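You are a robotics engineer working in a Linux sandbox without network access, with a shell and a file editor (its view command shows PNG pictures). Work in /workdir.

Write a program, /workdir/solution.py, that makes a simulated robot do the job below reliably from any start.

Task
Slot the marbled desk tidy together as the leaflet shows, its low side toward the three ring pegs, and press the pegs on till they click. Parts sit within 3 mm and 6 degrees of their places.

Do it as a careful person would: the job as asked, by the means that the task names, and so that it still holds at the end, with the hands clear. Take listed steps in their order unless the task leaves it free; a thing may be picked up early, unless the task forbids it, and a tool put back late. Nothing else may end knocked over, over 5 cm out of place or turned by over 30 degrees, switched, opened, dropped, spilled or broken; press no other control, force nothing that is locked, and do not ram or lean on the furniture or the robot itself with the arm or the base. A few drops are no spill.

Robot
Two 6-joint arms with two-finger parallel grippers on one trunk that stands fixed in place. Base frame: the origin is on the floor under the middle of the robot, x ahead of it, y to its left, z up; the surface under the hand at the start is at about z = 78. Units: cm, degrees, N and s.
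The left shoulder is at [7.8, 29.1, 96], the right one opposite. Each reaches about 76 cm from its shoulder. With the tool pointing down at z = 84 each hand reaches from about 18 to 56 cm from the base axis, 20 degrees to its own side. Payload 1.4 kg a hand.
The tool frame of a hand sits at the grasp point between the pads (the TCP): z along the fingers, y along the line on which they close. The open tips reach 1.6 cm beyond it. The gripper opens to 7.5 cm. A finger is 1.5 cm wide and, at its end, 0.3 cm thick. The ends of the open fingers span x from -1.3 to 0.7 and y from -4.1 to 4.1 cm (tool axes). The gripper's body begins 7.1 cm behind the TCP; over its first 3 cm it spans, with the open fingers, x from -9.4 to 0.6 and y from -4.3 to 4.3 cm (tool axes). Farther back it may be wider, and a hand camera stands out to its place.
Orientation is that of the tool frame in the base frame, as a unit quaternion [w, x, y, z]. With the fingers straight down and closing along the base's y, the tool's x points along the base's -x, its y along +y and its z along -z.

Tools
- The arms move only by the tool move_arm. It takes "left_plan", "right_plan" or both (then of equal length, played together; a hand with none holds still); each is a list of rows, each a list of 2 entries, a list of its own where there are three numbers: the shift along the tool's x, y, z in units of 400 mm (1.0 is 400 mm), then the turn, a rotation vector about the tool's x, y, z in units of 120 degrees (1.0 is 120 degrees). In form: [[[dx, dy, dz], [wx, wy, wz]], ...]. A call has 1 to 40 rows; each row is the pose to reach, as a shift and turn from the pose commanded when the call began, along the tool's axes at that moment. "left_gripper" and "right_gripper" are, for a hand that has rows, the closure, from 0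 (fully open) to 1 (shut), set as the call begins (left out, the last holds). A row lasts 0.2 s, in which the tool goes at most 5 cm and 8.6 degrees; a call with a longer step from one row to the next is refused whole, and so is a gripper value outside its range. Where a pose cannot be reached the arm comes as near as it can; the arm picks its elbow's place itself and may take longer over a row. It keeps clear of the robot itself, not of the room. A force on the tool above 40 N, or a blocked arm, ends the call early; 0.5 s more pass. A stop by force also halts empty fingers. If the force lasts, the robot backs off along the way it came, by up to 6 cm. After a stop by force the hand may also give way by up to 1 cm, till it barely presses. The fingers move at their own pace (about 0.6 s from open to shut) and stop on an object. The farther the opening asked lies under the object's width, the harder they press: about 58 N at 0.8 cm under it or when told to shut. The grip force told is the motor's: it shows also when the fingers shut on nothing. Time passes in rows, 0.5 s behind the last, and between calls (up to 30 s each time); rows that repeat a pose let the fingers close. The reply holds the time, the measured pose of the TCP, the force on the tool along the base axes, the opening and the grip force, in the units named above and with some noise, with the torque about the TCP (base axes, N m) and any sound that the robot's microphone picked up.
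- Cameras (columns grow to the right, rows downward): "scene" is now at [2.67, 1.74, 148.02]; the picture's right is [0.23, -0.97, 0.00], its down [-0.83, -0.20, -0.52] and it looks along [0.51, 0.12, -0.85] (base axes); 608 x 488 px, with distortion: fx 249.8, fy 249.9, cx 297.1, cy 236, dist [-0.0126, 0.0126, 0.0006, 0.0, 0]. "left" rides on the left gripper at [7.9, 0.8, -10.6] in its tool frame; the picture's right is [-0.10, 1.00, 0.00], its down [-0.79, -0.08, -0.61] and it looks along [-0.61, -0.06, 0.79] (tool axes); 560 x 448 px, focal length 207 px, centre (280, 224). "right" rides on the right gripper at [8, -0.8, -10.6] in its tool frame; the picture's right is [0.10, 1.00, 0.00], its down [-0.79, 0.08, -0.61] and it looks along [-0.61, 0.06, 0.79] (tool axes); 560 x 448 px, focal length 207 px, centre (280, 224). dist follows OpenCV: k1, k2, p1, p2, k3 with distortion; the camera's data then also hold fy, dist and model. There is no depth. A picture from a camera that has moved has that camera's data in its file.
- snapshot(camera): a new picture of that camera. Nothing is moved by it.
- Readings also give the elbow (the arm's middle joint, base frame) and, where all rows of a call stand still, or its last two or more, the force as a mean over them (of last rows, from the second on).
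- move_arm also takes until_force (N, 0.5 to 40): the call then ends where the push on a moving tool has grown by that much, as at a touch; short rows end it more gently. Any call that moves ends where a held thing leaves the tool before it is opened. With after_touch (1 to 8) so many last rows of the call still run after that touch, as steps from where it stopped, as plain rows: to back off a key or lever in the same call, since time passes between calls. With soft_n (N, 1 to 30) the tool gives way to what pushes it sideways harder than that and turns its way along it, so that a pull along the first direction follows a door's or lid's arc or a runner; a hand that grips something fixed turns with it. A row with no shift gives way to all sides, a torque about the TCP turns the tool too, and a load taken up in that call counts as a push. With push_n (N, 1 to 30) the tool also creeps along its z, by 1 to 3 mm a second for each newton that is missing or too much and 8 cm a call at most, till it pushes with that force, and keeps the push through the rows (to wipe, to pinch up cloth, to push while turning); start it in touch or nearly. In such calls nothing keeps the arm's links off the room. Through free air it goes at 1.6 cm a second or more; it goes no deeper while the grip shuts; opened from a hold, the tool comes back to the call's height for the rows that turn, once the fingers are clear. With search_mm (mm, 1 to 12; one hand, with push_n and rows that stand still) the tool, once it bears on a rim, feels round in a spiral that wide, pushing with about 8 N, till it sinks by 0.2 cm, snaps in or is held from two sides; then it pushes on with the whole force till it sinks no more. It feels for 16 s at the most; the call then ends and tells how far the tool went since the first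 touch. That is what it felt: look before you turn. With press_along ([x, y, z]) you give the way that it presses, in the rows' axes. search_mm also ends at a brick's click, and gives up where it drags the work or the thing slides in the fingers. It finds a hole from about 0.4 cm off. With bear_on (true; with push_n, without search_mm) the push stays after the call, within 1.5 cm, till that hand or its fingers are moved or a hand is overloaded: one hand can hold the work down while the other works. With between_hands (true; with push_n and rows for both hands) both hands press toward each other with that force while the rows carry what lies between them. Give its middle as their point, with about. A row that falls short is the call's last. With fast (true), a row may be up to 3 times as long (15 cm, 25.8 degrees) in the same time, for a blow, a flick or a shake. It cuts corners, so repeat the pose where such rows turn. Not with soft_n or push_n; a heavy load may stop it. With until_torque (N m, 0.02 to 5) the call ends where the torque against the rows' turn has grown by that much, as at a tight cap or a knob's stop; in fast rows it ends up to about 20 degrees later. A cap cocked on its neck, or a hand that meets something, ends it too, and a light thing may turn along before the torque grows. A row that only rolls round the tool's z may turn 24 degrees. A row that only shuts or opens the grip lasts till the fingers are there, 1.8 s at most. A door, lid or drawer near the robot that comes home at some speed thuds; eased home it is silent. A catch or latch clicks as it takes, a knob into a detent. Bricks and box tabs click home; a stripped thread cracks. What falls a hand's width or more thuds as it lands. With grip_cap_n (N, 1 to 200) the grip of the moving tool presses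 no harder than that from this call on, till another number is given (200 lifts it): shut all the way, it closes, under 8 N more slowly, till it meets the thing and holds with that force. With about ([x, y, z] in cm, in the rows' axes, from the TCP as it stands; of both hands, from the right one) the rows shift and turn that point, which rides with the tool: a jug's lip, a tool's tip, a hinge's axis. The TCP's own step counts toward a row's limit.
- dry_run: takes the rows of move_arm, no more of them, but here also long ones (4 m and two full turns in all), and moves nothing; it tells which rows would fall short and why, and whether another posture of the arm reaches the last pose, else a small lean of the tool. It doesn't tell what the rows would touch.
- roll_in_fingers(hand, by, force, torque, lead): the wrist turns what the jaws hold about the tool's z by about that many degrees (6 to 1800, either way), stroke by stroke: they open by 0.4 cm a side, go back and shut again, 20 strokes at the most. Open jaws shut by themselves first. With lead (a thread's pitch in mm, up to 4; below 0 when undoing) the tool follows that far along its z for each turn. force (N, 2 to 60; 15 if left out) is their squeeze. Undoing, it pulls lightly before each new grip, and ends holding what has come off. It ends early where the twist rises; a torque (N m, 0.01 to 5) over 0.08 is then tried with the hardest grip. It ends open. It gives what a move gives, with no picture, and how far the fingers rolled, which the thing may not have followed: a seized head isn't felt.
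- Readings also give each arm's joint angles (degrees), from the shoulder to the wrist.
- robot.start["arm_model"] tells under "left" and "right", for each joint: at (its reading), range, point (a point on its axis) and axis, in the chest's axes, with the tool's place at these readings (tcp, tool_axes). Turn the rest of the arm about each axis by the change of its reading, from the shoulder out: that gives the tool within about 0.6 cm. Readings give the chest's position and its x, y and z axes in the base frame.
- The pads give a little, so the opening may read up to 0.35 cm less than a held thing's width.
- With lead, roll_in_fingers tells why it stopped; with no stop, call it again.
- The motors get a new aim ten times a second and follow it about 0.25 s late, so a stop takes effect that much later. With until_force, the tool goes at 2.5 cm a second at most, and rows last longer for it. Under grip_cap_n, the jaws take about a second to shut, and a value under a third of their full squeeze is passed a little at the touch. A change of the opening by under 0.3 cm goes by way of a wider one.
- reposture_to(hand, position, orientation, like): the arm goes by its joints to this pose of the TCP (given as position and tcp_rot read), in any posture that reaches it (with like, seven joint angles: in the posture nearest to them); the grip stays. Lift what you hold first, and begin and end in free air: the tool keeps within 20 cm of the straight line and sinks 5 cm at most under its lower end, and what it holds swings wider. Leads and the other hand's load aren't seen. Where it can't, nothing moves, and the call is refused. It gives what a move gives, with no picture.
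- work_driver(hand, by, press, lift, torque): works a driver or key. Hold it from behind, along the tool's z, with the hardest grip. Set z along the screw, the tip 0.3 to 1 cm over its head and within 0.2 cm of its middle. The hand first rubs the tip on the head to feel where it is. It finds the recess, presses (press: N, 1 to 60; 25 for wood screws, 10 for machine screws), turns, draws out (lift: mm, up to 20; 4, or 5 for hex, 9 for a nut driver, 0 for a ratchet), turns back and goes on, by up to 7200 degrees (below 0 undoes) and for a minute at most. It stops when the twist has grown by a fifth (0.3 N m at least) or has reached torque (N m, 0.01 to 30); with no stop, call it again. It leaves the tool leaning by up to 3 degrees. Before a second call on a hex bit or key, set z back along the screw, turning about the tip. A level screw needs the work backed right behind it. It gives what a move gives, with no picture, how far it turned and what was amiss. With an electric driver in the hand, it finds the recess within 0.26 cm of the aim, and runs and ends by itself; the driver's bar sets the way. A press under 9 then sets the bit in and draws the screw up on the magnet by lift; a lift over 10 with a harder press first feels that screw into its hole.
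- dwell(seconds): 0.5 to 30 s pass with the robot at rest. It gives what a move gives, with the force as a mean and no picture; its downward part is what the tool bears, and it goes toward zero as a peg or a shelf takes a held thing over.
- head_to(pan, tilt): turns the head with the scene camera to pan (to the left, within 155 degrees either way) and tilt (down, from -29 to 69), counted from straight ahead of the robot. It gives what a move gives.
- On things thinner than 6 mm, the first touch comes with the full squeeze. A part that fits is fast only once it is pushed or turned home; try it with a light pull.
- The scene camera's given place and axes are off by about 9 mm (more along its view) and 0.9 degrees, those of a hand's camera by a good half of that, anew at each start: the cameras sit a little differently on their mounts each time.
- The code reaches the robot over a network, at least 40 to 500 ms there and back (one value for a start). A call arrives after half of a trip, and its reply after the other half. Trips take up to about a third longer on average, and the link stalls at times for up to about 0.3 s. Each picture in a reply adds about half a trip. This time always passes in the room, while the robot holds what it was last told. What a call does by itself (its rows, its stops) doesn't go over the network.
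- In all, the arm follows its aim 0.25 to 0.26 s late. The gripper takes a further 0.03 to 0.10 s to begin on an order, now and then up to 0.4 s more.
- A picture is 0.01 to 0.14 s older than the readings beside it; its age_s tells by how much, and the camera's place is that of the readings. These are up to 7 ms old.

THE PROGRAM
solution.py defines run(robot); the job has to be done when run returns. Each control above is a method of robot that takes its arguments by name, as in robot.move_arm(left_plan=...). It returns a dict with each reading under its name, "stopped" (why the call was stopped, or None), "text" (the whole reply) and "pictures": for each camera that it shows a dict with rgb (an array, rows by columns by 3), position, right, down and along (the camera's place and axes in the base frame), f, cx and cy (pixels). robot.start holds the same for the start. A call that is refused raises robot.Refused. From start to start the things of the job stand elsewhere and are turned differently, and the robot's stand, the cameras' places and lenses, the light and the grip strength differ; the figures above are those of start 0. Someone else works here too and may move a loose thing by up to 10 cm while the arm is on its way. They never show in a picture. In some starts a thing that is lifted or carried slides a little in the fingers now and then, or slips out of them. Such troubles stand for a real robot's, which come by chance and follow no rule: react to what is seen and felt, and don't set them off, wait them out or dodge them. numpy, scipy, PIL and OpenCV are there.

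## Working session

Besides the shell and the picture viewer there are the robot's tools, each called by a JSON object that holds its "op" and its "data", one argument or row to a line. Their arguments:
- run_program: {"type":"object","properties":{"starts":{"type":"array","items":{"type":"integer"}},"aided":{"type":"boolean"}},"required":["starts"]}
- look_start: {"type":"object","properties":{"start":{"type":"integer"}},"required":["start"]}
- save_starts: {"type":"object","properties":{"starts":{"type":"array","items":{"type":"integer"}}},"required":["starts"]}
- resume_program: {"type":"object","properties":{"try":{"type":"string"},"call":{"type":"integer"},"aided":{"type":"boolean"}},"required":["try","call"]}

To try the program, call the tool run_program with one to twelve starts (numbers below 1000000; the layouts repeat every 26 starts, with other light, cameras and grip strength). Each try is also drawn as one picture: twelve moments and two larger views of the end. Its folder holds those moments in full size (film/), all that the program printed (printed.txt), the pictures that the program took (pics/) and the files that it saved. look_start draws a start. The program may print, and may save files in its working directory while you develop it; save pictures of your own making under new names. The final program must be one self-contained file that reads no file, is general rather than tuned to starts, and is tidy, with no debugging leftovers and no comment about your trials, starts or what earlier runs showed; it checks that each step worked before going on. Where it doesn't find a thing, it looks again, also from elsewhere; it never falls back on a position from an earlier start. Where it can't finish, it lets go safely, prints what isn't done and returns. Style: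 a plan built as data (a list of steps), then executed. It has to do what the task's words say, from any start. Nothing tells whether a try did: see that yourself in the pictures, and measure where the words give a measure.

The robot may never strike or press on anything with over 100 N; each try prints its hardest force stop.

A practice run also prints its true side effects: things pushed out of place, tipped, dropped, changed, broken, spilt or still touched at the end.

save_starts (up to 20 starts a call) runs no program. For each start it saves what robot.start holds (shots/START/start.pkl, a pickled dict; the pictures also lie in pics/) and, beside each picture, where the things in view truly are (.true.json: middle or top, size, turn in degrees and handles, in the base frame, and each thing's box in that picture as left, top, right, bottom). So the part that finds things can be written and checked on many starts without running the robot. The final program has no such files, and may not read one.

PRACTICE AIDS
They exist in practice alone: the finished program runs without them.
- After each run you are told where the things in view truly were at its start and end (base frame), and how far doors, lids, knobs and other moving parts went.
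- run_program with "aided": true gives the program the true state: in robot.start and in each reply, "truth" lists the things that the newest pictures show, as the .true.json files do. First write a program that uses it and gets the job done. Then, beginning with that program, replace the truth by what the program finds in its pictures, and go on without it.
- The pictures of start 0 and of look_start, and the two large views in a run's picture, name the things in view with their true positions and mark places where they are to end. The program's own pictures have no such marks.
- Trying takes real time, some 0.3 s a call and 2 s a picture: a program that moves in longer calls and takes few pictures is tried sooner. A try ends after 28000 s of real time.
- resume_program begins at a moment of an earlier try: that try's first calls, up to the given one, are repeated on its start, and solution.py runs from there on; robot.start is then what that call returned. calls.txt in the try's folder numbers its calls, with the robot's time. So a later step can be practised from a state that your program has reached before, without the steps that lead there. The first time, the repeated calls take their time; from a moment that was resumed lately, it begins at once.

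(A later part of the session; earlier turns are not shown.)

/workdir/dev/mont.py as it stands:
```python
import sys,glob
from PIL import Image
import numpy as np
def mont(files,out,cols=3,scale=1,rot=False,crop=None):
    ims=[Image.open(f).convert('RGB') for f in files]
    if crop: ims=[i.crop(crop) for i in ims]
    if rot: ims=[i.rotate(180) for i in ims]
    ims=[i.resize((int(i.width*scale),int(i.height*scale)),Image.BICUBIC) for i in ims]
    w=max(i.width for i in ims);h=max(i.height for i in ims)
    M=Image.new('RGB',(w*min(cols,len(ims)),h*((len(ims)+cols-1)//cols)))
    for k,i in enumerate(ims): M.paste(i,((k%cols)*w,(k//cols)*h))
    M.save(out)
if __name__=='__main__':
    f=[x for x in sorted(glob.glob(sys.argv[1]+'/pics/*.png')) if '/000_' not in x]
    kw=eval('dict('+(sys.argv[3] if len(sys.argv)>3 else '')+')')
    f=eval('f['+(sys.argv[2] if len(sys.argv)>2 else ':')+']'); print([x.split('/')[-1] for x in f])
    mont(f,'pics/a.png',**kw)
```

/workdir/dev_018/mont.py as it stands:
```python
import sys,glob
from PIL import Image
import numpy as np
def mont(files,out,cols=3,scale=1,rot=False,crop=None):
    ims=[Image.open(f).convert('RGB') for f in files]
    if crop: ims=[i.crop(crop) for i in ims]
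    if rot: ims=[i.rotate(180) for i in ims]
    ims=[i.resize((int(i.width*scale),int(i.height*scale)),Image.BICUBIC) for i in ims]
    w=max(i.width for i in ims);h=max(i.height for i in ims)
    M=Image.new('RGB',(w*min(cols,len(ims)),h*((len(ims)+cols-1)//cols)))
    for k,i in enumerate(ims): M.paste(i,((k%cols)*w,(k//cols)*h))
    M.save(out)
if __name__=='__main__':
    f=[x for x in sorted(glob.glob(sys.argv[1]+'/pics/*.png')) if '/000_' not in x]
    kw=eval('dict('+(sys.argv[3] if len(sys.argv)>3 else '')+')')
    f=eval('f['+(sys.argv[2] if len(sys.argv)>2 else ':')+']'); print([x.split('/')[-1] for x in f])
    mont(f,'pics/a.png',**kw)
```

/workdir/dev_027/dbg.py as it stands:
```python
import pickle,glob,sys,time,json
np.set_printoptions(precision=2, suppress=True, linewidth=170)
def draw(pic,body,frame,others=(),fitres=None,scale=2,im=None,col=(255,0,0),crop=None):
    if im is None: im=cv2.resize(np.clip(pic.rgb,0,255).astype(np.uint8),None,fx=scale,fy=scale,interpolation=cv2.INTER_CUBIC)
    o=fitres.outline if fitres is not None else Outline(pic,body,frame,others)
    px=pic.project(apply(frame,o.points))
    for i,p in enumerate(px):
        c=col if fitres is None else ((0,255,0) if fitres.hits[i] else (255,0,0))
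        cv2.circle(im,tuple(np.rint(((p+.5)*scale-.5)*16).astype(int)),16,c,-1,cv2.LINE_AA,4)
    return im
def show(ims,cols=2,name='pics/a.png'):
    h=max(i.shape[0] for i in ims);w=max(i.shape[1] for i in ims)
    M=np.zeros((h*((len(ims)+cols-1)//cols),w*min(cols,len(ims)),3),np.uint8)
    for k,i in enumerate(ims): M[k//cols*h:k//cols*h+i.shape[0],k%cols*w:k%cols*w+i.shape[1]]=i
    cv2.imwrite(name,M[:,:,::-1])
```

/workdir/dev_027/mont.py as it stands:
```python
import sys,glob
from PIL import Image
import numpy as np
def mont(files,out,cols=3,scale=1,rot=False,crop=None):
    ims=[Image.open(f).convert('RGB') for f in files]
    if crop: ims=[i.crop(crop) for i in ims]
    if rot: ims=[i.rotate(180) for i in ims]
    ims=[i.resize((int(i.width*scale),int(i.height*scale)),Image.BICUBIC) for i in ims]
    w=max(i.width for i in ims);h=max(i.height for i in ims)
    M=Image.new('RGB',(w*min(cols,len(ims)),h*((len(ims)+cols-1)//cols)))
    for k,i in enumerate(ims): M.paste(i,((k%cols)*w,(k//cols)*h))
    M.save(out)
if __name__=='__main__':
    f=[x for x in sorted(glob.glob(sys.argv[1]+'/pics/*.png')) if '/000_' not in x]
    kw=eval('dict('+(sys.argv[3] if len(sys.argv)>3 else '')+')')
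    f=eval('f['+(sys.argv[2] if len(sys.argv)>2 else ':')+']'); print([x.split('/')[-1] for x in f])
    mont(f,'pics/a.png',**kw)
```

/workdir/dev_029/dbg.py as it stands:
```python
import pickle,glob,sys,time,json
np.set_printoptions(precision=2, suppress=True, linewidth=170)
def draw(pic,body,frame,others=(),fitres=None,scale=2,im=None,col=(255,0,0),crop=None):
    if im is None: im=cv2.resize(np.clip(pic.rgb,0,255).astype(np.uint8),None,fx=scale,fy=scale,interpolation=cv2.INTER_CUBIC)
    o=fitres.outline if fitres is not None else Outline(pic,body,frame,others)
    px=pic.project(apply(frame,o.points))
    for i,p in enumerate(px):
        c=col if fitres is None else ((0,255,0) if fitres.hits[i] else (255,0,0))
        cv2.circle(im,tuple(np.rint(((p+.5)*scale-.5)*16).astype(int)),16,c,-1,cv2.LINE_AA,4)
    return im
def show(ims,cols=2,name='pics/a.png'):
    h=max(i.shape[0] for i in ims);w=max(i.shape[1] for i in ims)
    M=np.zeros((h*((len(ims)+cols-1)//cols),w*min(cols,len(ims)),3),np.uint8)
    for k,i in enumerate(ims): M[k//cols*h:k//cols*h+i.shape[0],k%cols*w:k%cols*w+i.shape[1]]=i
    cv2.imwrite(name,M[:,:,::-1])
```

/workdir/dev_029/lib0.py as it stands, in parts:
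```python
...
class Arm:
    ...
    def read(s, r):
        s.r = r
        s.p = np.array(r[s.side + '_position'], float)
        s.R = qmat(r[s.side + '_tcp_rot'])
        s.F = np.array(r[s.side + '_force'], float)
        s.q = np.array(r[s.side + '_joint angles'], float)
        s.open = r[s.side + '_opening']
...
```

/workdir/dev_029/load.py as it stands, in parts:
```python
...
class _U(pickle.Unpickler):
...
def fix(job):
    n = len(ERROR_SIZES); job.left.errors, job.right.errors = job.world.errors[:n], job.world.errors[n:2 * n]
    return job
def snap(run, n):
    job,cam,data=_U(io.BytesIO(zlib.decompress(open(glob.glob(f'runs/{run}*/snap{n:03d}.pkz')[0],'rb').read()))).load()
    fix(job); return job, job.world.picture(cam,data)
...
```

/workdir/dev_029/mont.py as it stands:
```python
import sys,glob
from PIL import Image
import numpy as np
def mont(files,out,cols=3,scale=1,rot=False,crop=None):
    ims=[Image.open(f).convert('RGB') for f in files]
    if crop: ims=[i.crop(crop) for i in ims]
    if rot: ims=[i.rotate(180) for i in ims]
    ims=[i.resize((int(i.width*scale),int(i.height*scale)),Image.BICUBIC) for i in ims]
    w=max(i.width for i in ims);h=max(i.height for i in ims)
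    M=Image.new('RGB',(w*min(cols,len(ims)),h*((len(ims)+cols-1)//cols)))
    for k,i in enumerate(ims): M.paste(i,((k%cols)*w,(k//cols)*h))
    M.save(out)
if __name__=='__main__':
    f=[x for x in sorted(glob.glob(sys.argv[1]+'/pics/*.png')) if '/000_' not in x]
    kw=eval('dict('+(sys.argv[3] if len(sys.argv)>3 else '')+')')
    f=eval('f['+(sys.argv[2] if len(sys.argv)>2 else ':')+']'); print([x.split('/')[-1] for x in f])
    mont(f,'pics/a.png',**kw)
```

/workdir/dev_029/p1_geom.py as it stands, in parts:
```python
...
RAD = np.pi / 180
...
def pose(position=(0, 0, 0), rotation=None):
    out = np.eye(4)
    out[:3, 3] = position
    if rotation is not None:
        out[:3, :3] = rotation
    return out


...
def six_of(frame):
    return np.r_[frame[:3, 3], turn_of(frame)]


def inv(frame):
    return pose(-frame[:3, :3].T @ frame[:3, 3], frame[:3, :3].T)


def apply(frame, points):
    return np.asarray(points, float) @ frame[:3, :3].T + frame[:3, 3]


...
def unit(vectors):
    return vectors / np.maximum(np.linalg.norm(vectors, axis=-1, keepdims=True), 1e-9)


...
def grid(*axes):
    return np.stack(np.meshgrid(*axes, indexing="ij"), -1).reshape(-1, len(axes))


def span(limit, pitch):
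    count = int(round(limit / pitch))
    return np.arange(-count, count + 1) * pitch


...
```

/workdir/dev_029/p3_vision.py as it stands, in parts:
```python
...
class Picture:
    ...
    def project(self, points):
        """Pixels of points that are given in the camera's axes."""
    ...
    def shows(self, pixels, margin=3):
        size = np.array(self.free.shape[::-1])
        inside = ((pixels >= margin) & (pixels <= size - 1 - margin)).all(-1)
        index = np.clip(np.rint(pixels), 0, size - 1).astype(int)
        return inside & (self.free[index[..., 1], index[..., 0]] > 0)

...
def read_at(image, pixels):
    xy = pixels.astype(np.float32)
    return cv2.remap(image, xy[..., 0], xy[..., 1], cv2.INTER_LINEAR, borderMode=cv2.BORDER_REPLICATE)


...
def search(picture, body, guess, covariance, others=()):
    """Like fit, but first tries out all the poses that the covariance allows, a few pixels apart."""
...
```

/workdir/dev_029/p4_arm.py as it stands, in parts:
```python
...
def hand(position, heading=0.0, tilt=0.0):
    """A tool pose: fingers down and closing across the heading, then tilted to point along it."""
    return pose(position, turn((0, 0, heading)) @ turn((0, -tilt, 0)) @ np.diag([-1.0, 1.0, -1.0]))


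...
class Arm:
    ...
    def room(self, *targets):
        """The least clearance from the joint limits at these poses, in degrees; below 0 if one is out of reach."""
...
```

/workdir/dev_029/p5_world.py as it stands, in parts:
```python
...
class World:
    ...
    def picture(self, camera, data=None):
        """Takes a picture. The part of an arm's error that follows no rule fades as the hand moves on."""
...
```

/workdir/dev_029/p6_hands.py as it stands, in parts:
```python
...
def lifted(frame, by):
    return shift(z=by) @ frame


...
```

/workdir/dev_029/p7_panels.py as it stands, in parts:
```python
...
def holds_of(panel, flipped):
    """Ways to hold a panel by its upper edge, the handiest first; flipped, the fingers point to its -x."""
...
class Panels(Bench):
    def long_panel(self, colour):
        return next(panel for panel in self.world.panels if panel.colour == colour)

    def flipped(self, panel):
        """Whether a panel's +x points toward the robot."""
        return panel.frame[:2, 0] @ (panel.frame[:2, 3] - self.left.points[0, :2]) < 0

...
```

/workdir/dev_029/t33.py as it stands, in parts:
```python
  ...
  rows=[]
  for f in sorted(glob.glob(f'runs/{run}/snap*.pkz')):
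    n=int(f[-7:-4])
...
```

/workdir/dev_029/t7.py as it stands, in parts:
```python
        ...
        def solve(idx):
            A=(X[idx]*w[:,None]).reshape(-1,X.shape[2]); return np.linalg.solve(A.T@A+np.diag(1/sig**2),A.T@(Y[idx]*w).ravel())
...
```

```bash
cd /workdir && cat dev/load.py dev/ov.py dev/ed.py; python3 dev/ov.py 030_start117 59,65,66,74 'cols=2,scale=0.6'
```

```text
import glob, json, pickle, zlib, io, time, sys
for f in sorted(glob.glob('dev/p[1-9]_*.py'))+['dev/dbg.py']: exec(compile(open(f).read(),f,'exec'))
np.set_printoptions(precision=2, suppress=True, linewidth=200)
def note(*a): print('   ',*a)
class Fake:
    class Refused(Exception): pass
    def __init__(s,st): s.start=st
    def dry_run(s,**k): return {'text':''}
def truth(s):
    th={}
    for c in ['scene','left','right']:
        for t in json.load(open(f'shots/{s}/pics/000_{c}.true.json'))['things']: th[(t['name'],tuple(t['centre']))]=t
    return list(th.values())
OV=[]
def overlay(picture, found, tag=''):
    if not hasattr(picture, "im"):
        picture.im = cv2.resize(np.clip(picture.rgb, 0, 255).astype(np.uint8), None, fx=2, fy=2, interpolation=cv2.INTER_CUBIC)
    px = picture.project(apply(found.frame, found.outline.points))
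    for p, h in zip(px, found.hits):
        cv2.circle(picture.im, tuple(np.rint(((p + .5) * 2 - .5) * 16).astype(int)), 14, (0, 255, 0) if h else (255, 0, 0), -1, cv2.LINE_AA, 4)
class _U(pickle.Unpickler):
    def persistent_load(s, n): return Fake(None) if n == "robot" else globals()[n]
def fix(job):
    n = len(ERROR_SIZES); job.left.errors, job.right.errors = job.world.errors[:n], job.world.errors[n:2 * n]
    return job
def snap(run, n):
    job,cam,data=_U(io.BytesIO(zlib.decompress(open(glob.glob(f'runs/{run}*/snap{n:03d}.pkz')[0],'rb').read()))).load()
    fix(job); return job, job.world.picture(cam,data)
def save(pics,crop=None,cols=2,scale=1):
    from PIL import Image
    ims=[Image.fromarray(getattr(p,'im',None) if hasattr(p,'im') else cv2.resize(np.clip(p.rgb,0,255).astype(np.uint8),None,fx=2,fy=2)) for p in pics]
    if crop: ims=[i.crop(crop) for i in ims]
    ims=[i.resize((int(i.width*scale),int(i.height*scale))) for i in ims]
    w=max(i.width for i in ims);h=max(i.height for i in ims)
    M=Image.new('RGB',(w*min(cols,len(ims)),h*((len(ims)+cols-1)//cols)))
    for k,i in enumerate(ims): M.paste(i,((k%cols)*w,(k//cols)*h))
    M.save('pics/a.png')
import sys,os; sys.path.insert(0,'dev')
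from mont import mont
import glob
run=glob.glob('runs/'+sys.argv[1]+'*')[0]
kw=eval('dict('+(sys.argv[3] if len(sys.argv)>3 else '')+')')
fs=[]
for n in sys.argv[2].split(','):
    n=int(n)
    while not os.path.exists(f'{run}/ov{n:03d}.jpg') and n>0: n-=1
    fs.append(f'{run}/ov{n:03d}.jpg'); print(n,end=' ')
mont(fs,'pics/a.png',**kw)
def sub(f, a, b, n=1):
    import glob; f=glob.glob(f'/workdir/dev/{f}_*.py')[0]
    s=open(f).read(); assert s.count(a)>=1, (f,a); s=s.replace(a,b) if n==0 else s.replace(a,b,n); open(f,'w').write(s)
def cut(f, start, end, new=''):
    import glob; f=glob.glob(f'/workdir/dev/{f}_*.py')[0]
    s=open(f).read(); i=s.index(start); j=s.index(end,i) if end else len(s); open(f,'w').write(s[:i]+new+s[j:])
56 60 66 74 
```

```bash
cd /workdir && cat > dev/t30.py <<'E'
exec(open('dev/load.py').read())
job,pic=snap('030_start117',60)
arm=job.left; panel=job.long_panel('yellow')
print('joints',arm.joints,'limits',arm.limits.T)
print('tool',six_of(arm.tool), 'errors', arm.errors[:9])
frame=panel.frame
held=inv(frame)@arm.tool
hold=hand(held[:3,3]*(1,0,1),180*job.flipped(panel),np.arcsin(-held[2,0])/RAD)
print('hold',held[:3,3],np.arcsin(-held[2,0])/RAD)
tool=frame@hold
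for z in (0,1,2,2.8,4,6,8,10.4,13):
    print(z,[ (round(arm.room(pose(-unit(tool[:3,2]*(1,1,0))*by+(0,0,z))@tool),1)) for by in (0,3,6,9,12)], arm.solve(lifted(tool,z))[0])
st=pickle.load if 0 else None
for n in (52,54,56):
    j,p=snap('030_start117',n); a=j.left; pn=j.long_panel('yellow')
    print(n,[ (round(a.room(pn.frame@h),1),round(a.room(lifted(pn.frame@h,2.8)),1)) for h in holds_of(pn,False)], a.errors[:9])
E
python3 dev/t30.py
```

```text
joints [ 63.1   62.52  41.81  51.15 127.95  57.26] limits [[-148.  -88.   27.  -88.    2. -118.]
 [ 173.  118.  175.   88.  178.  118.]]
tool [ 40.31 -17.07  85.29  -3.46 135.1    1.34] errors [-0.3  -0.31  0.06  1.57  1.18  1.03  0.05  0.09  0.12]
hold [-2.01 -0.06  6.38] 44.98013100161647
0 [np.float64(15.5), np.float64(22.1), np.float64(26.6), np.float64(29.6), np.float64(31.3)] [ 63.07  62.19  42.47  50.77 127.91  57.24]
1 [np.float64(13.3), np.float64(20.3), np.float64(25.0), np.float64(28.0), np.float64(29.8)] [ 63.06  62.12  40.34  52.96 127.91  57.22]
2 [np.float64(10.8), np.float64(18.3), np.float64(23.2), np.float64(26.3), np.float64(28.1)] [ 63.04  62.23  37.84  55.32 127.9   57.2 ]
2.8 [np.float64(8.5), np.float64(16.5), np.float64(21.6), np.float64(24.8), np.float64(26.6)] [ 63.03  62.52  35.47  57.41 127.9   57.19]
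4 [np.float64(4.1), np.float64(13.3), np.float64(18.8), np.float64(22.3), np.float64(24.2)] [ 63.01  63.37  31.08  60.93 127.89  57.17]
6 [np.float64(-12.9), np.float64(6.3), np.float64(13.1), np.float64(17.1), np.float64(19.3)] [ 62.98  69.58  14.05  71.75 127.88  57.13]
8 [-99.0, np.float64(-7.3), np.float64(5.0), np.float64(10.2), np.float64(12.9)] [ 62.91  78.5   -8.43  85.1  127.84  56.96]
10.4 [-99.0, -99.0, -99.0, np.float64(-4.9), np.float64(0.6)] [ 62.83  76.89 -10.    88.09 127.81  56.78]
13 [-99.0, -99.0, -99.0, -99.0, -99.0] [ 62.76  74.4  -10.    90.46 127.78  56.64]
52 [(-99.0, -99.0), (-99.0, -99.0), (-99.0, -99.0), (np.float64(-5.9), -99.0), (np.float64(11.1), np.float64(2.6)), (-99.0, -99.0), (-99.0, -99.0), (-99.0, -99.0), (np.float64(7.9), np.float64(-3.8)), (np.float64(17.8), np.float64(11.5))] [-0.41 -0.21 -0.08  1.45  1.26  0.77  0.03  0.09  0.14]
54 [(-99.0, -99.0), (-99.0, -99.0), (-99.0, -99.0), (-99.0, -99.0), (np.float64(8.7), np.float64(-1.2)), (-99.0, -99.0), (-99.0, -99.0), (-99.0, -99.0), (np.float64(5.2), -99.0), (np.float64(15.8), np.float64(9.0))] [-0.34 -0.32 -0.01  1.54  1.21  0.93  0.05  0.09  0.13]
56 [(-99.0, -99.0), (-99.0, -99.0), (-99.0, -99.0), (-99.0, -99.0), (np.float64(8.7), np.float64(-1.2)), (-99.0, -99.0), (-99.0, -99.0), (-99.0, -99.0), (np.float64(5.1), -99.0), (np.float64(15.8), np.float64(8.9))] [-0.32 -0.31  0.02  1.56  1.19  0.99  0.05  0.09  0.12]
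```

View /workdir/pics/a.png

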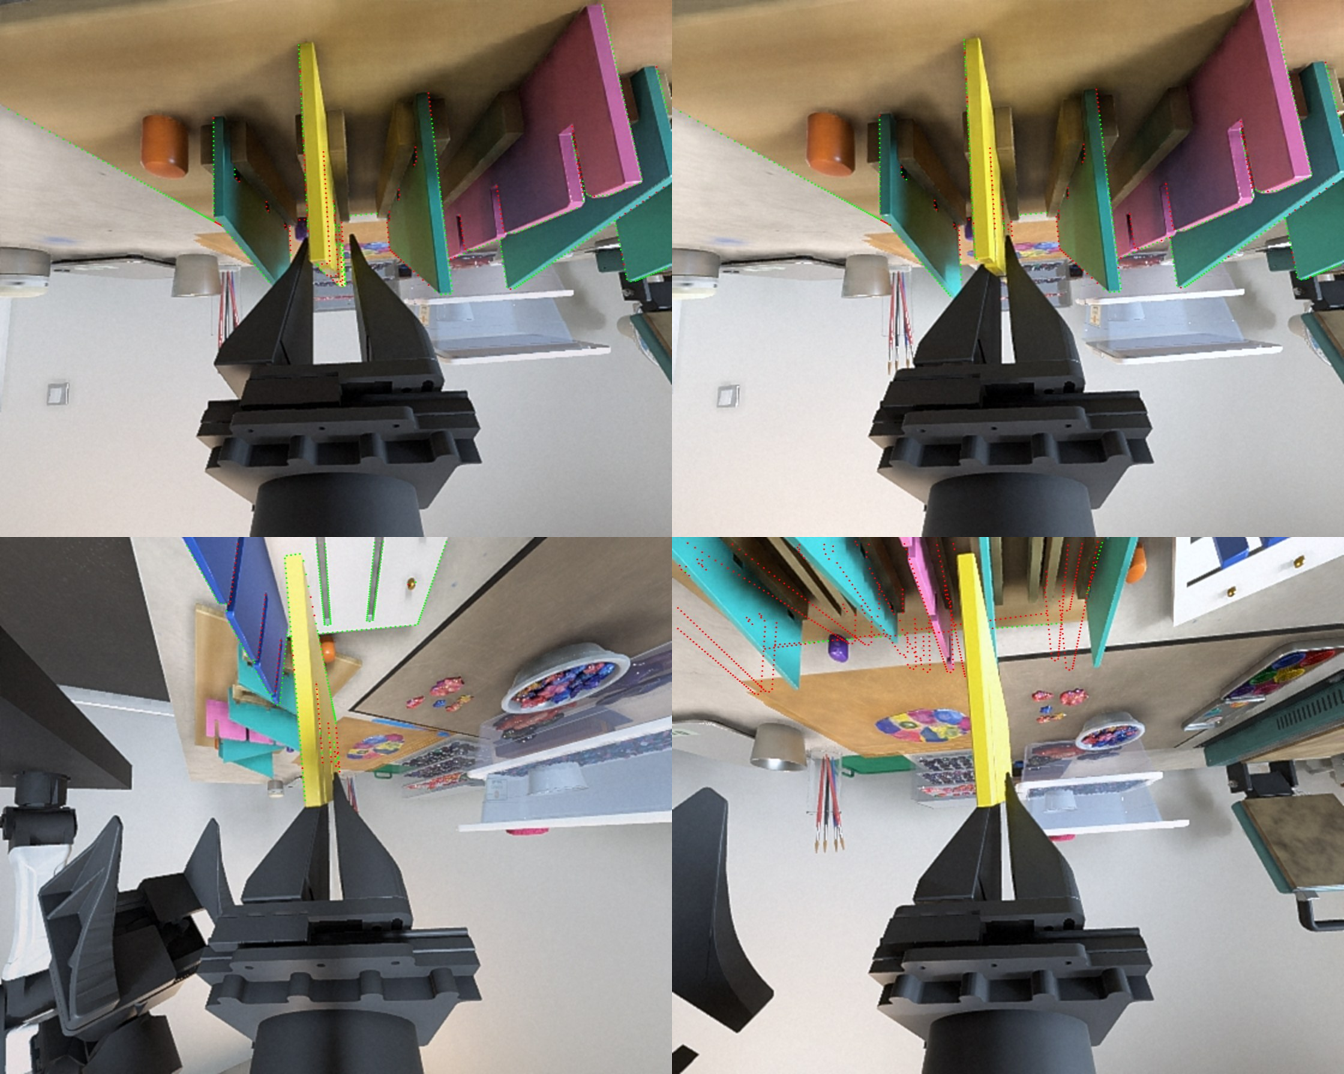

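```bash
cd /workdir && python3 - <<'E'
import sys; sys.path.insert(0,'dev')
from mont import mont
mont(['runs/030_start117/ov%03d.jpg'%n for n in (371,374,377)]+['runs/030_start121/ov%03d.jpg'%n for n in (504,508,518)],'pics/a.png',cols=3,scale=0.55)
E
```

```text
(no output)
```

View /workdir/pics/a.png

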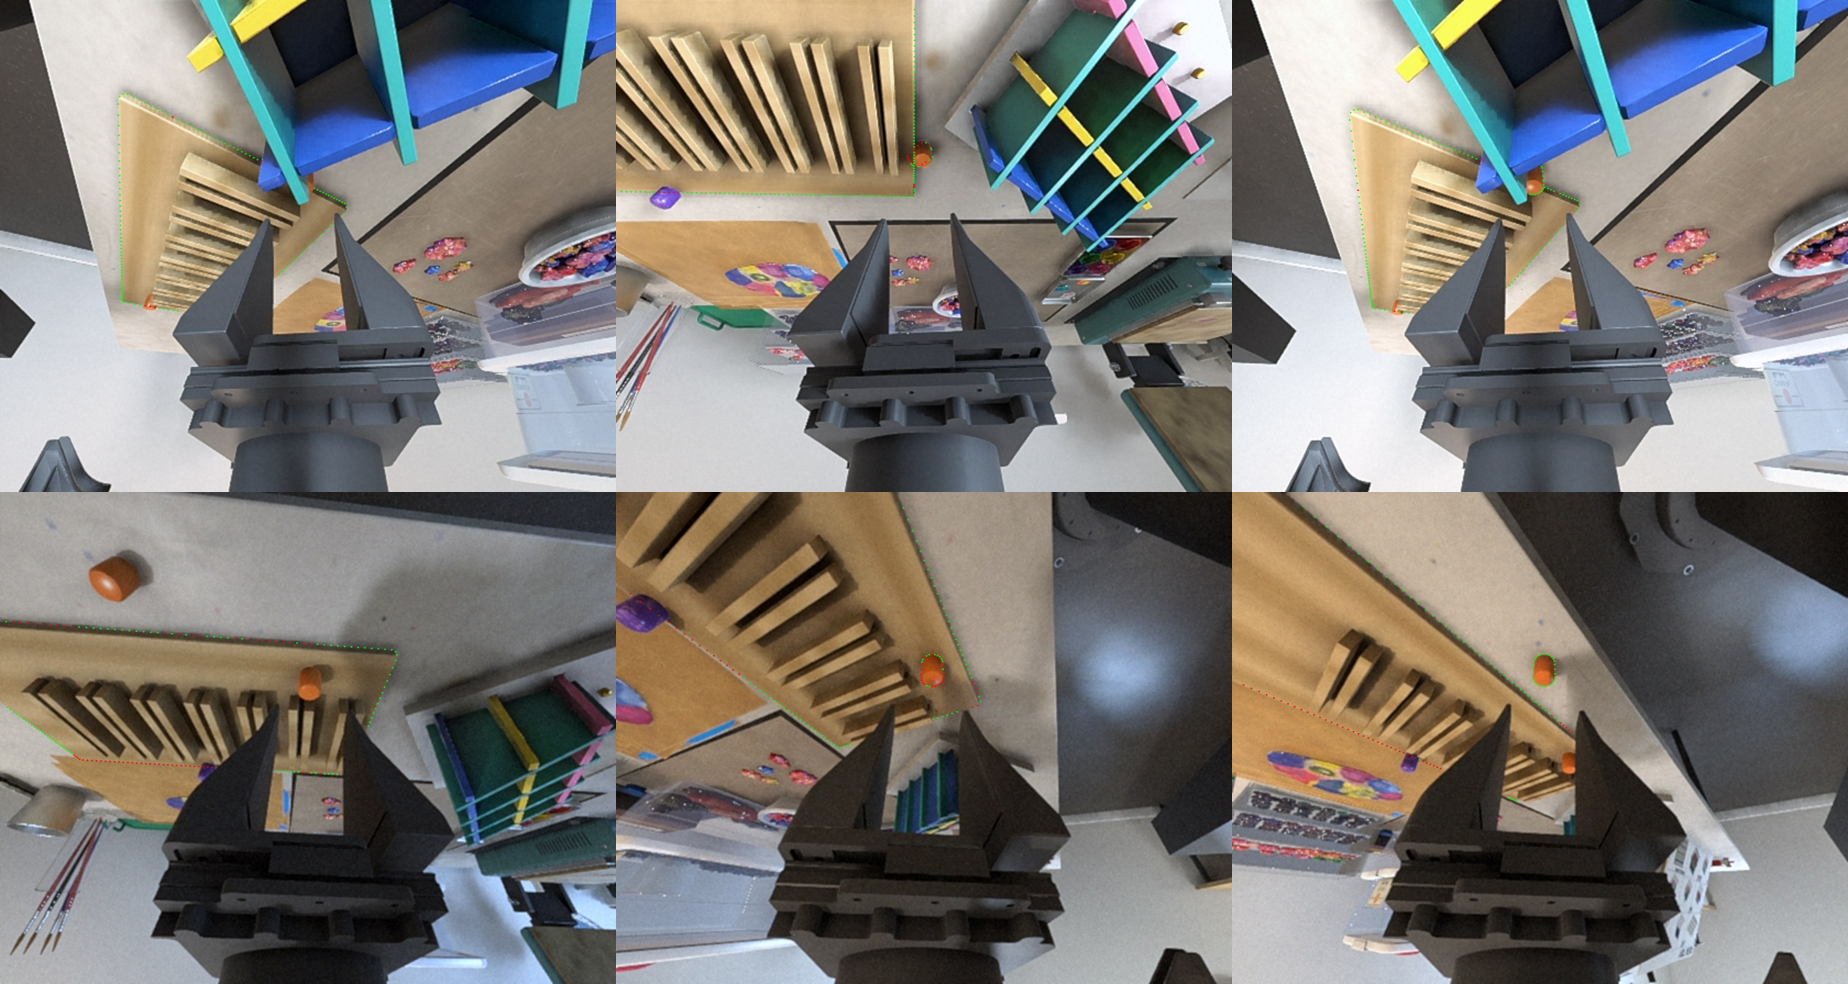

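```bash
cd /workdir && for s in 118 128 129 113; do echo == $s; grep -v " see \| dry \| examine\| patches" runs/030_start$s/log.txt | grep -B5 -A7 TROUBLE | cut -c1-230; done; grep -c RECONSIDER runs/030*/log.txt; grep -h "SURPRISE\|RECONSIDER" runs/030*/log.txt | cut -c1-150 | head -30
```

```text
== 118
177  276 RECONSIDER left blue panel [57.   66.79 67.2 ] [ 0.    0.    0.    8.64 -0.    0.  ]
177  276 down 2.8 [ 0.17  0.06  2.8   0.35  0.29 -0.06] [-0.2  1.   1.7]
179  279 down 1.6 [ 0.03 -0.01  1.47 -0.35  0.05 -0.16] [-2.2  0.8  1. ]
181  283 down -0.15 [-0.08  0.01  0.03 -0.23  0.14  0.02] [-2.5 -1.1  6.7]
185  290    REPLY None ['left hand out of reach, approached as far as the arm can: row 4 (row 4: the arm would meet the other arm; short by 1.3 cm and 0.0 degrees)']
185  290 TROUBLE the left arm fell short
187  290 ===== 5 fit_cross [0, -2.2, -25]
187  290 turn 107.16498638298401 107.16498638298401
195  308 gripped 0.42 57.0 [2.8 0.5 0.1]
197  316 turned 0.42 57.2 [-2.3 -0.1  0.1]
208  328 gripped 0.4 56.3 [-3.3  1.9  0.9]
224  349 down 7.2 [ 0.14 -0.11  7.31  0.11  0.04  0.02] [-0.5  0.   0.6]
226  351 down 5.7 [ 0.04 -0.15  5.7   0.19 -0.02 -0.01] [-1.3  0.1  0.8]
== 128
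187  340 down 4.2 [-0.1   0.02  4.19  0.21  0.15 -0.08] [0.3 0.7 1.1]
189  344 down 2.8 [ 0.04 -0.03  2.8   0.09  0.21  0.13] [ 0.5 -0.6  0.4]
191  348 down 1.6 [-0.02  0.01  1.67 -0.1   0.02 -0.18] [-1.1  0.2  1.2]
193  352 down -0.15 [ 0.02 -0.04  0.04 -0.4  -0.13  0.35] [-1.9  0.1  7.8]
197  360    REPLY None ['left hand out of reach, approached as far as the arm can: row 4 (row 4: the arm would meet the other arm; short by 0.8 cm and 0.0 degrees)']
197  360 TROUBLE the left arm fell short
199  360 ===== 5 fit_cross [0, -2.2, -25]
199  360 turn 107.90147503885817 107.90147503885817
207  380 gripped 0.4 58.0 [-3.2  0.8 -0.1]
209  388 turned 0.42 57.9 [-2.7  0.5  1. ]
221  404 gripped 0.4 58.1 [ 0.  -0.2  1.1]
235  426 down 7.2 [ 0.   -0.12  7.27  0.16 -0.16 -0.44] [4.  0.2 1. ]
237  429 down 5.7 [ 0.1   0.02  5.83  0.17 -0.17 -0.12] [-1.   0.4  2.2]
== 129
246  365 down -0.15 [0.01 0.05 0.08 0.13 0.19 0.01] [-4.4  1.   9.2]
252  371 INSPECT teal panel [ 0.05  0.02  0.03  0.12  0.13 -0.08]
252  371 ===== 7 fit_cross [6, -6.6, -25]
265  393 gripped 0.42 50.9 [-2.9  5.5  0.5]
279  417 down 7.2 [ 0.09 -0.2   7.56  0.13 -0.16 -0.26] [-1.5 -0.5 -0.3]
279  417 TROUBLE the teal panel sticks on its way down
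293  430 down 7.2 [-0.04 -0.02  7.46 -0.23 -0.04  0.04] [ 1.2 -0.3 -1.7]
295  433 down 5.7 [-0.12 -0.04  5.63 -0.17  0.04  0.23] [0.4 0.7 1.3]
297  435 down 4.2 [ 0.    0.06  4.18 -0.06 -0.15  0.18] [-0.4 -0.2  0.9]
299  437 down 2.8 [ 0.05  0.05  2.75  0.03  0.18 -0.29] [4.6 1.7 0.2]
301  439 down 1.6 [ 0.04  0.02  1.64  0.   -0.38  0.22] [-0.4  1.7  1.4]
303  442 down -0.15 [-0.02  0.06  0.03 -0.01 -0.23  0.21] [-0.3  0.9  7.7]
309  447 INSPECT teal panel [0.02 0.02 0.02 0.01 0.23 0.03]
== 113
345  624 down 1.6 [-0.02  0.07  1.48 -0.04 -0.07  0.17] [1.4 0.6 1.3]
347  627 down -0.15 [ 0.03  0.08  0.11  0.11 -0.1   0.05] [-4.6  1.8  6.6]
353  635 INSPECT teal panel [ 0.05  0.02  0.06 -0.09  0.16 -0.12]
353  635 ===== 8 fit_peg [0, -25]
363  661 choose right orange peg [('1.00', 30)] [ 37.94 -14.42  78.9 ] 0.0
370  675 TROUBLE the orange peg is not where it was
381  699 choose right orange peg [('0.91', 31)] [ 60.98 -18.23  78.  ] 0.0
386  706 relay right True [ 60.4  -18.34  80.1  -16.88 159.19   2.98] [40.4   1.21 78.87  0.    0.   17.23]
395  723 gripped 1.57 53.0 [0.9 0.1 1.8]
412  753 choose right orange peg [('0.90', 27)] [40.43  1.17 78.9 ] 0.0
424  774 gripped 1.66 53.2 [-1.3  1.   2.4]
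435  790 hover [ 0.15 -0.01  0.88  0.15 -0.21  0.03]
437  793 touch [ 0.16 -0.05  0.22  0.11 -0.14  0.02] [-1.3  0.2  6.8]
runs/030_start104/log.txt:0
runs/030_start106/log.txt:0
runs/030_start108/log.txt:0
runs/030_start110/log.txt:3
runs/030_start113/log.txt:0
runs/030_start117/log.txt:0
runs/030_start118/log.txt:2
runs/030_start119/log.txt:1
runs/030_start121/log.txt:0
runs/030_start123/log.txt:0
runs/030_start128/log.txt:0
runs/030_start129/log.txt:1
  7   12 SURPRISE [ 0.51 -0.27  0.07  0.61  0.72  0.15]
125  180 RECONSIDER left blue panel [53.13 16.34 55.2 ] [ 0.    0.    0.    8.11  0.   -0.  ]
130  185 RECONSIDER left blue panel [38.69 18.97 64.48] [ 0.    0.    0.    8.09 -0.    0.  ]
189  278 RECONSIDER left yellow panel [32.05 10.36 32.3 ] [ 0.    0.    0.    8.25  0.   -0.  ]
 66  136 SURPRISE [ 0.51 -0.43 -0.07 -0.58 -0.15 -0.65]
135  203 RECONSIDER left yellow panel [69.69 74.48 40.53] [ 0.    0.    0.   -8.75 -0.   -0.  ]
177  276 RECONSIDER left blue panel [57.   66.79 67.2 ] [ 0.    0.    0.    8.64 -0.    0.  ]
  9   14 SURPRISE [ 1.7  -0.69 -0.09 -0.11  0.03  0.35]
208  325 RECONSIDER left pink panel [88.9  94.82 49.54] [ 0.    0.    0.   -8.74 -0.   -0.  ]
137  211 RECONSIDER left blue panel [15.65 20.45  0.  ] [ 0.    0.    0.   -8.98 -0.   -0.  ]
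```

```bash
cd /workdir && cat > dev/t31.py <<'E'
exec(open('dev/load.py').read())
import re
def note(*a): pass
for run in sorted(glob.glob('runs/030_*')+glob.glob('runs/028_*')):
    ns=[int(l.split()[0]) for l in open(run+'/log.txt') if re.search(r'see (left|right) orange peg',l)]
    out=[]
    for n in ns[:1]+ns[1:][5::7][:3]:
        job,pic=snap(run[5:],n)
        pegs=[p for p in job.world.pegs if p.colour=='orange' and p.known and p.on is None]
        if not pegs: continue
        peg=pegs[0]
        pts=apply(inv(pic.camera)@peg.frame,grid(span(.4,.2),span(.4,.2),[.7,1.1,1.5]))
        px=pic.project(pts); 
        c=read_at(pic.rgb,px[None])[0]; h=read_at(pic.hsv,px[None])[0]
        w=pic.project(apply(inv(pic.camera)@job.rack.frame,grid([-8.5,-7,7.5,8.5],span(16,2),[0]))); w=w[pic.shows(w)]
        if len(w)<5: continue
        cw=read_at(pic.rgb,w[None])[0]; hw=read_at(pic.hsv,w[None])[0]
        print(run[5:],n,'peg',np.median(h,0),'%.2f'%np.median(np.log(c[:,0]/c[:,1])),'wood',np.median(hw,0),np.percentile(hw[:,0],10).round(),np.percentile(np.log(cw[:,0]/cw[:,1]),[50,90]))
E
python3 dev/t31.py
```

```text
028_start102 338 peg [26.24  0.68  0.97] 0.49 wood [35.47  0.4   0.81] 35.0 [0.18 0.2 ]
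028_start102 469 peg [22.28  0.73  0.62] 0.61 wood [35.56  0.44  0.58] 35.0 [0.2  0.21]
028_start102 504 peg [24.46  0.77  0.63] 0.61 wood [36.22  0.38  0.61] 34.0 [0.16 0.21]
028_start81 312 peg [22.46  0.76  0.6 ] 0.64 wood [35.05  0.44  0.54] 34.0 [0.2  0.23]
028_start83 400 peg [23.35  0.76  0.68] 0.63 wood [34.89  0.39  0.51] 32.0 [0.17 0.19]
028_start83 430 peg [24.11  0.73  0.8 ] 0.57 wood [36.44  0.38  0.64] 35.0 [0.17 0.19]
028_start85 406 peg [24.33  0.72  0.62] 0.56 wood [35.89  0.38  0.59] 35.0 [0.17 0.19]
028_start85 547 peg [24.18  0.72  0.48] 0.56 wood [36.67  0.37  0.54] 35.0 [0.15 0.2 ]
028_start86 426 peg [23.22  0.72  0.72] 0.60 wood [34.87  0.42  0.61] 32.0 [0.19 0.24]
028_start86 483 peg [24.57  0.72  0.87] 0.55 wood [35.19  0.34  0.59] 29.0 [0.14 0.22]
028_start86 589 peg [22.73  0.81  0.74] 0.67 wood [32.98  0.46  0.57] 31.0 [0.22 0.26]
028_start91 337 peg [22.54  0.7   0.76] 0.57 wood [35.66  0.37  0.79] 35.0 [0.16 0.17]
028_start95 442 peg [25.29  0.71  0.96] 0.53 wood [35.36  0.42  0.77] 34.0 [0.19 0.2 ]
028_start95 572 peg [26.29  0.68  0.98] 0.48 wood [35.67  0.4   0.73] 35.0 [0.17 0.19]
028_start96 299 peg [29.61  0.66  0.94] 0.39 wood [35.46  0.46  0.71] 29.0 [0.2  0.34]
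028_start98 339 peg [22.9   0.76  0.77] 0.63 wood [35.16  0.44  0.61] 34.0 [0.2  0.21]
028_start98 368 peg [25.21  0.72  0.9 ] 0.54 wood [35.38  0.41  0.69] 32.0 [0.19 0.25]
028_start98 507 peg [23.4   0.66  0.62] 0.54 wood [35.14  0.38  0.54] 32.0 [0.17 0.25]
030_start104 312 peg [23.81  0.72  0.65] 0.58 wood [37.07  0.4   0.7 ] 37.0 [0.17 0.17]
030_start106 450 peg [31.11  0.68  0.96] 0.40 wood [37.79  0.39  0.74] 36.0 [0.16 0.18]
030_start108 299 peg [22.29  0.72  0.55] 0.60 wood [36.2   0.35  0.67] 35.0 [0.15 0.17]
030_start108 385 peg [22.97  0.75  0.3 ] 0.62 wood [35.82  0.4   0.4 ] 32.0 [0.18 0.27]
030_start110 458 peg [23.25  0.74  0.82] 0.60 wood [36.78  0.39  0.65] 35.0 [0.16 0.2 ]
030_start113 368 peg [24.97  0.75  0.64] 0.58 wood [36.21  0.41  0.51] 34.0 [0.18 0.2 ]
030_start117 377 peg [21.98  0.71  0.6 ] 0.60 wood [35.11  0.4   0.79] 34.0 [0.18 0.2 ]
030_start118 364 peg [23.7   0.72  0.51] 0.58 wood [36.77  0.4   0.59] 35.0 [0.17 0.19]
030_start119 465 peg [24.41  0.74  0.86] 0.59 wood [36.9   0.38  0.68] 35.0 [0.17 0.19]
030_start119 592 peg [21.86  0.76  0.41] 0.65 wood [36.23  0.38  0.51] 34.0 [0.15 0.18]
030_start121 484 peg [22.81  0.74  0.62] 0.61 wood [37.1   0.38  0.6 ] 36.0 [0.16 0.19]
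030_start121 523 peg [23.18  0.69  0.47] 0.54 wood [36.71  0.38  0.61] 35.0 [0.16 0.19]
030_start123 317 peg [24.4   0.72  0.84] 0.56 wood [36.94  0.41  0.62] 35.0 [0.17 0.2 ]
030_start128 372 peg [25.94  0.69  0.85] 0.50 wood [35.77  0.43  0.63] 35.0 [0.19 0.21]
030_start129 324 peg [24.29  0.73  0.88] 0.56 wood [36.14  0.39  0.59] 35.0 [0.18 0.19]
```

```bash
cd /workdir && cat > dev/t32.py <<'E'
exec(open('dev/load.py').read())
import re
def note(*a): pass
for run in ['030_start121','030_start106','030_start113']:
    W={'left':[],'right':[],'scene':[]}
    for f in sorted(glob.glob(f'runs/{run}/snap*.pkz'))[::2]+glob.glob(f'runs/{run}/snap5[01]*.pkz'):
        job,cam,data=_U(io.BytesIO(zlib.decompress(open(f,'rb').read()))).load()
        rgb=np.asarray(data['rgb'],np.float32)
        few = rgb[::4, ::4].reshape(-1, 3); high, low = few.max(1), few.min(1)
        grey = few[(low > 0.65 * high) & (high > np.percentile(high, 50)) & (high < 250)]
        white = np.median(grey / grey.mean(1, keepdims=True), 0)
        fix(job); pic=job.world.picture(cam,data)
        wood=np.nan
        if job.rack.known:
            w=pic.project(apply(inv(pic.camera)@job.rack.frame,grid([-8.5,-7,7.5,8.5],span(16,2),[0]))); w=w[pic.shows(w)]
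            if len(w)>30:
                c=read_at(rgb,w[None])[0]; wood=np.median(np.log(c[:,0]/c[:,2]))
        W[cam].append((int(f[-7:-4]),np.log(white[0]/white[2]),wood))
    for cam,v in W.items():
        if v:
            v=np.array(v); print(run,cam,'white R/B pct',np.percentile(v[:,1],[0,10,50,90,100]),'raw wood R/B',np.nanpercentile(v[:,2],[0,10,50,90,100]), 'corr',np.corrcoef(v[~np.isnan(v[:,2])][:,1:].T)[0,1].round(2))
    if run.endswith('121'): print(np.array([r for r in W['right'] if 500<r[0]<520]))
E
python3 dev/t32.py 2>&1 | grep -v Warn
```

```text
  c=read_at(rgb,w[None])[0]; wood=np.median(np.log(c[:,0]/c[:,2]))
030_start121 left white R/B pct [0.08 0.13 0.19 0.22 0.24] raw wood R/B [-0.8  -0.09  0.64  0.68  1.18] corr 0.41
030_start121 right white R/B pct [0.09 0.11 0.23 0.31 0.33] raw wood R/B [0.65 0.72 0.78 0.81 0.82] corr -0.11
030_start121 scene white R/B pct [0.18 0.18 0.18 0.18 0.18] raw wood R/B [0.73 0.73 0.74 0.74 0.74] corr 1.0
[[508.     0.11   0.81]
 [514.     0.31   0.8 ]
 [504.     0.29   0.76]
 [518.     0.12   0.82]
 [508.     0.11   0.81]
 [514.     0.31   0.8 ]]
030_start106 left white R/B pct [0.   0.05 0.06 0.08 0.09] raw wood R/B [-0.67  0.33  0.52  0.56  0.9 ] corr 0.29
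030_start106 right white R/B pct [0.07 0.08 0.15 0.19 0.21] raw wood R/B [0.51 0.58 0.63 0.68 0.71] corr -0.22
030_start106 scene white R/B pct [0.11 0.11 0.11 0.11 0.11] raw wood R/B [0.68 0.69 0.69 0.7  0.7 ] corr 0.12
030_start113 left white R/B pct [0.17 0.19 0.23 0.27 0.29] raw wood R/B [-0.75  0.62  0.73  0.76  0.81] corr 0.2
030_start113 right white R/B pct [0.1  0.1  0.13 0.18 0.2 ] raw wood R/B [0.6  0.67 0.71 0.74 0.74] corr 0.06
030_start113 scene white R/B pct [0.1  0.1  0.11 0.11 0.11] raw wood R/B [0.71 0.71 0.71 0.71 0.71] corr 0.67
```

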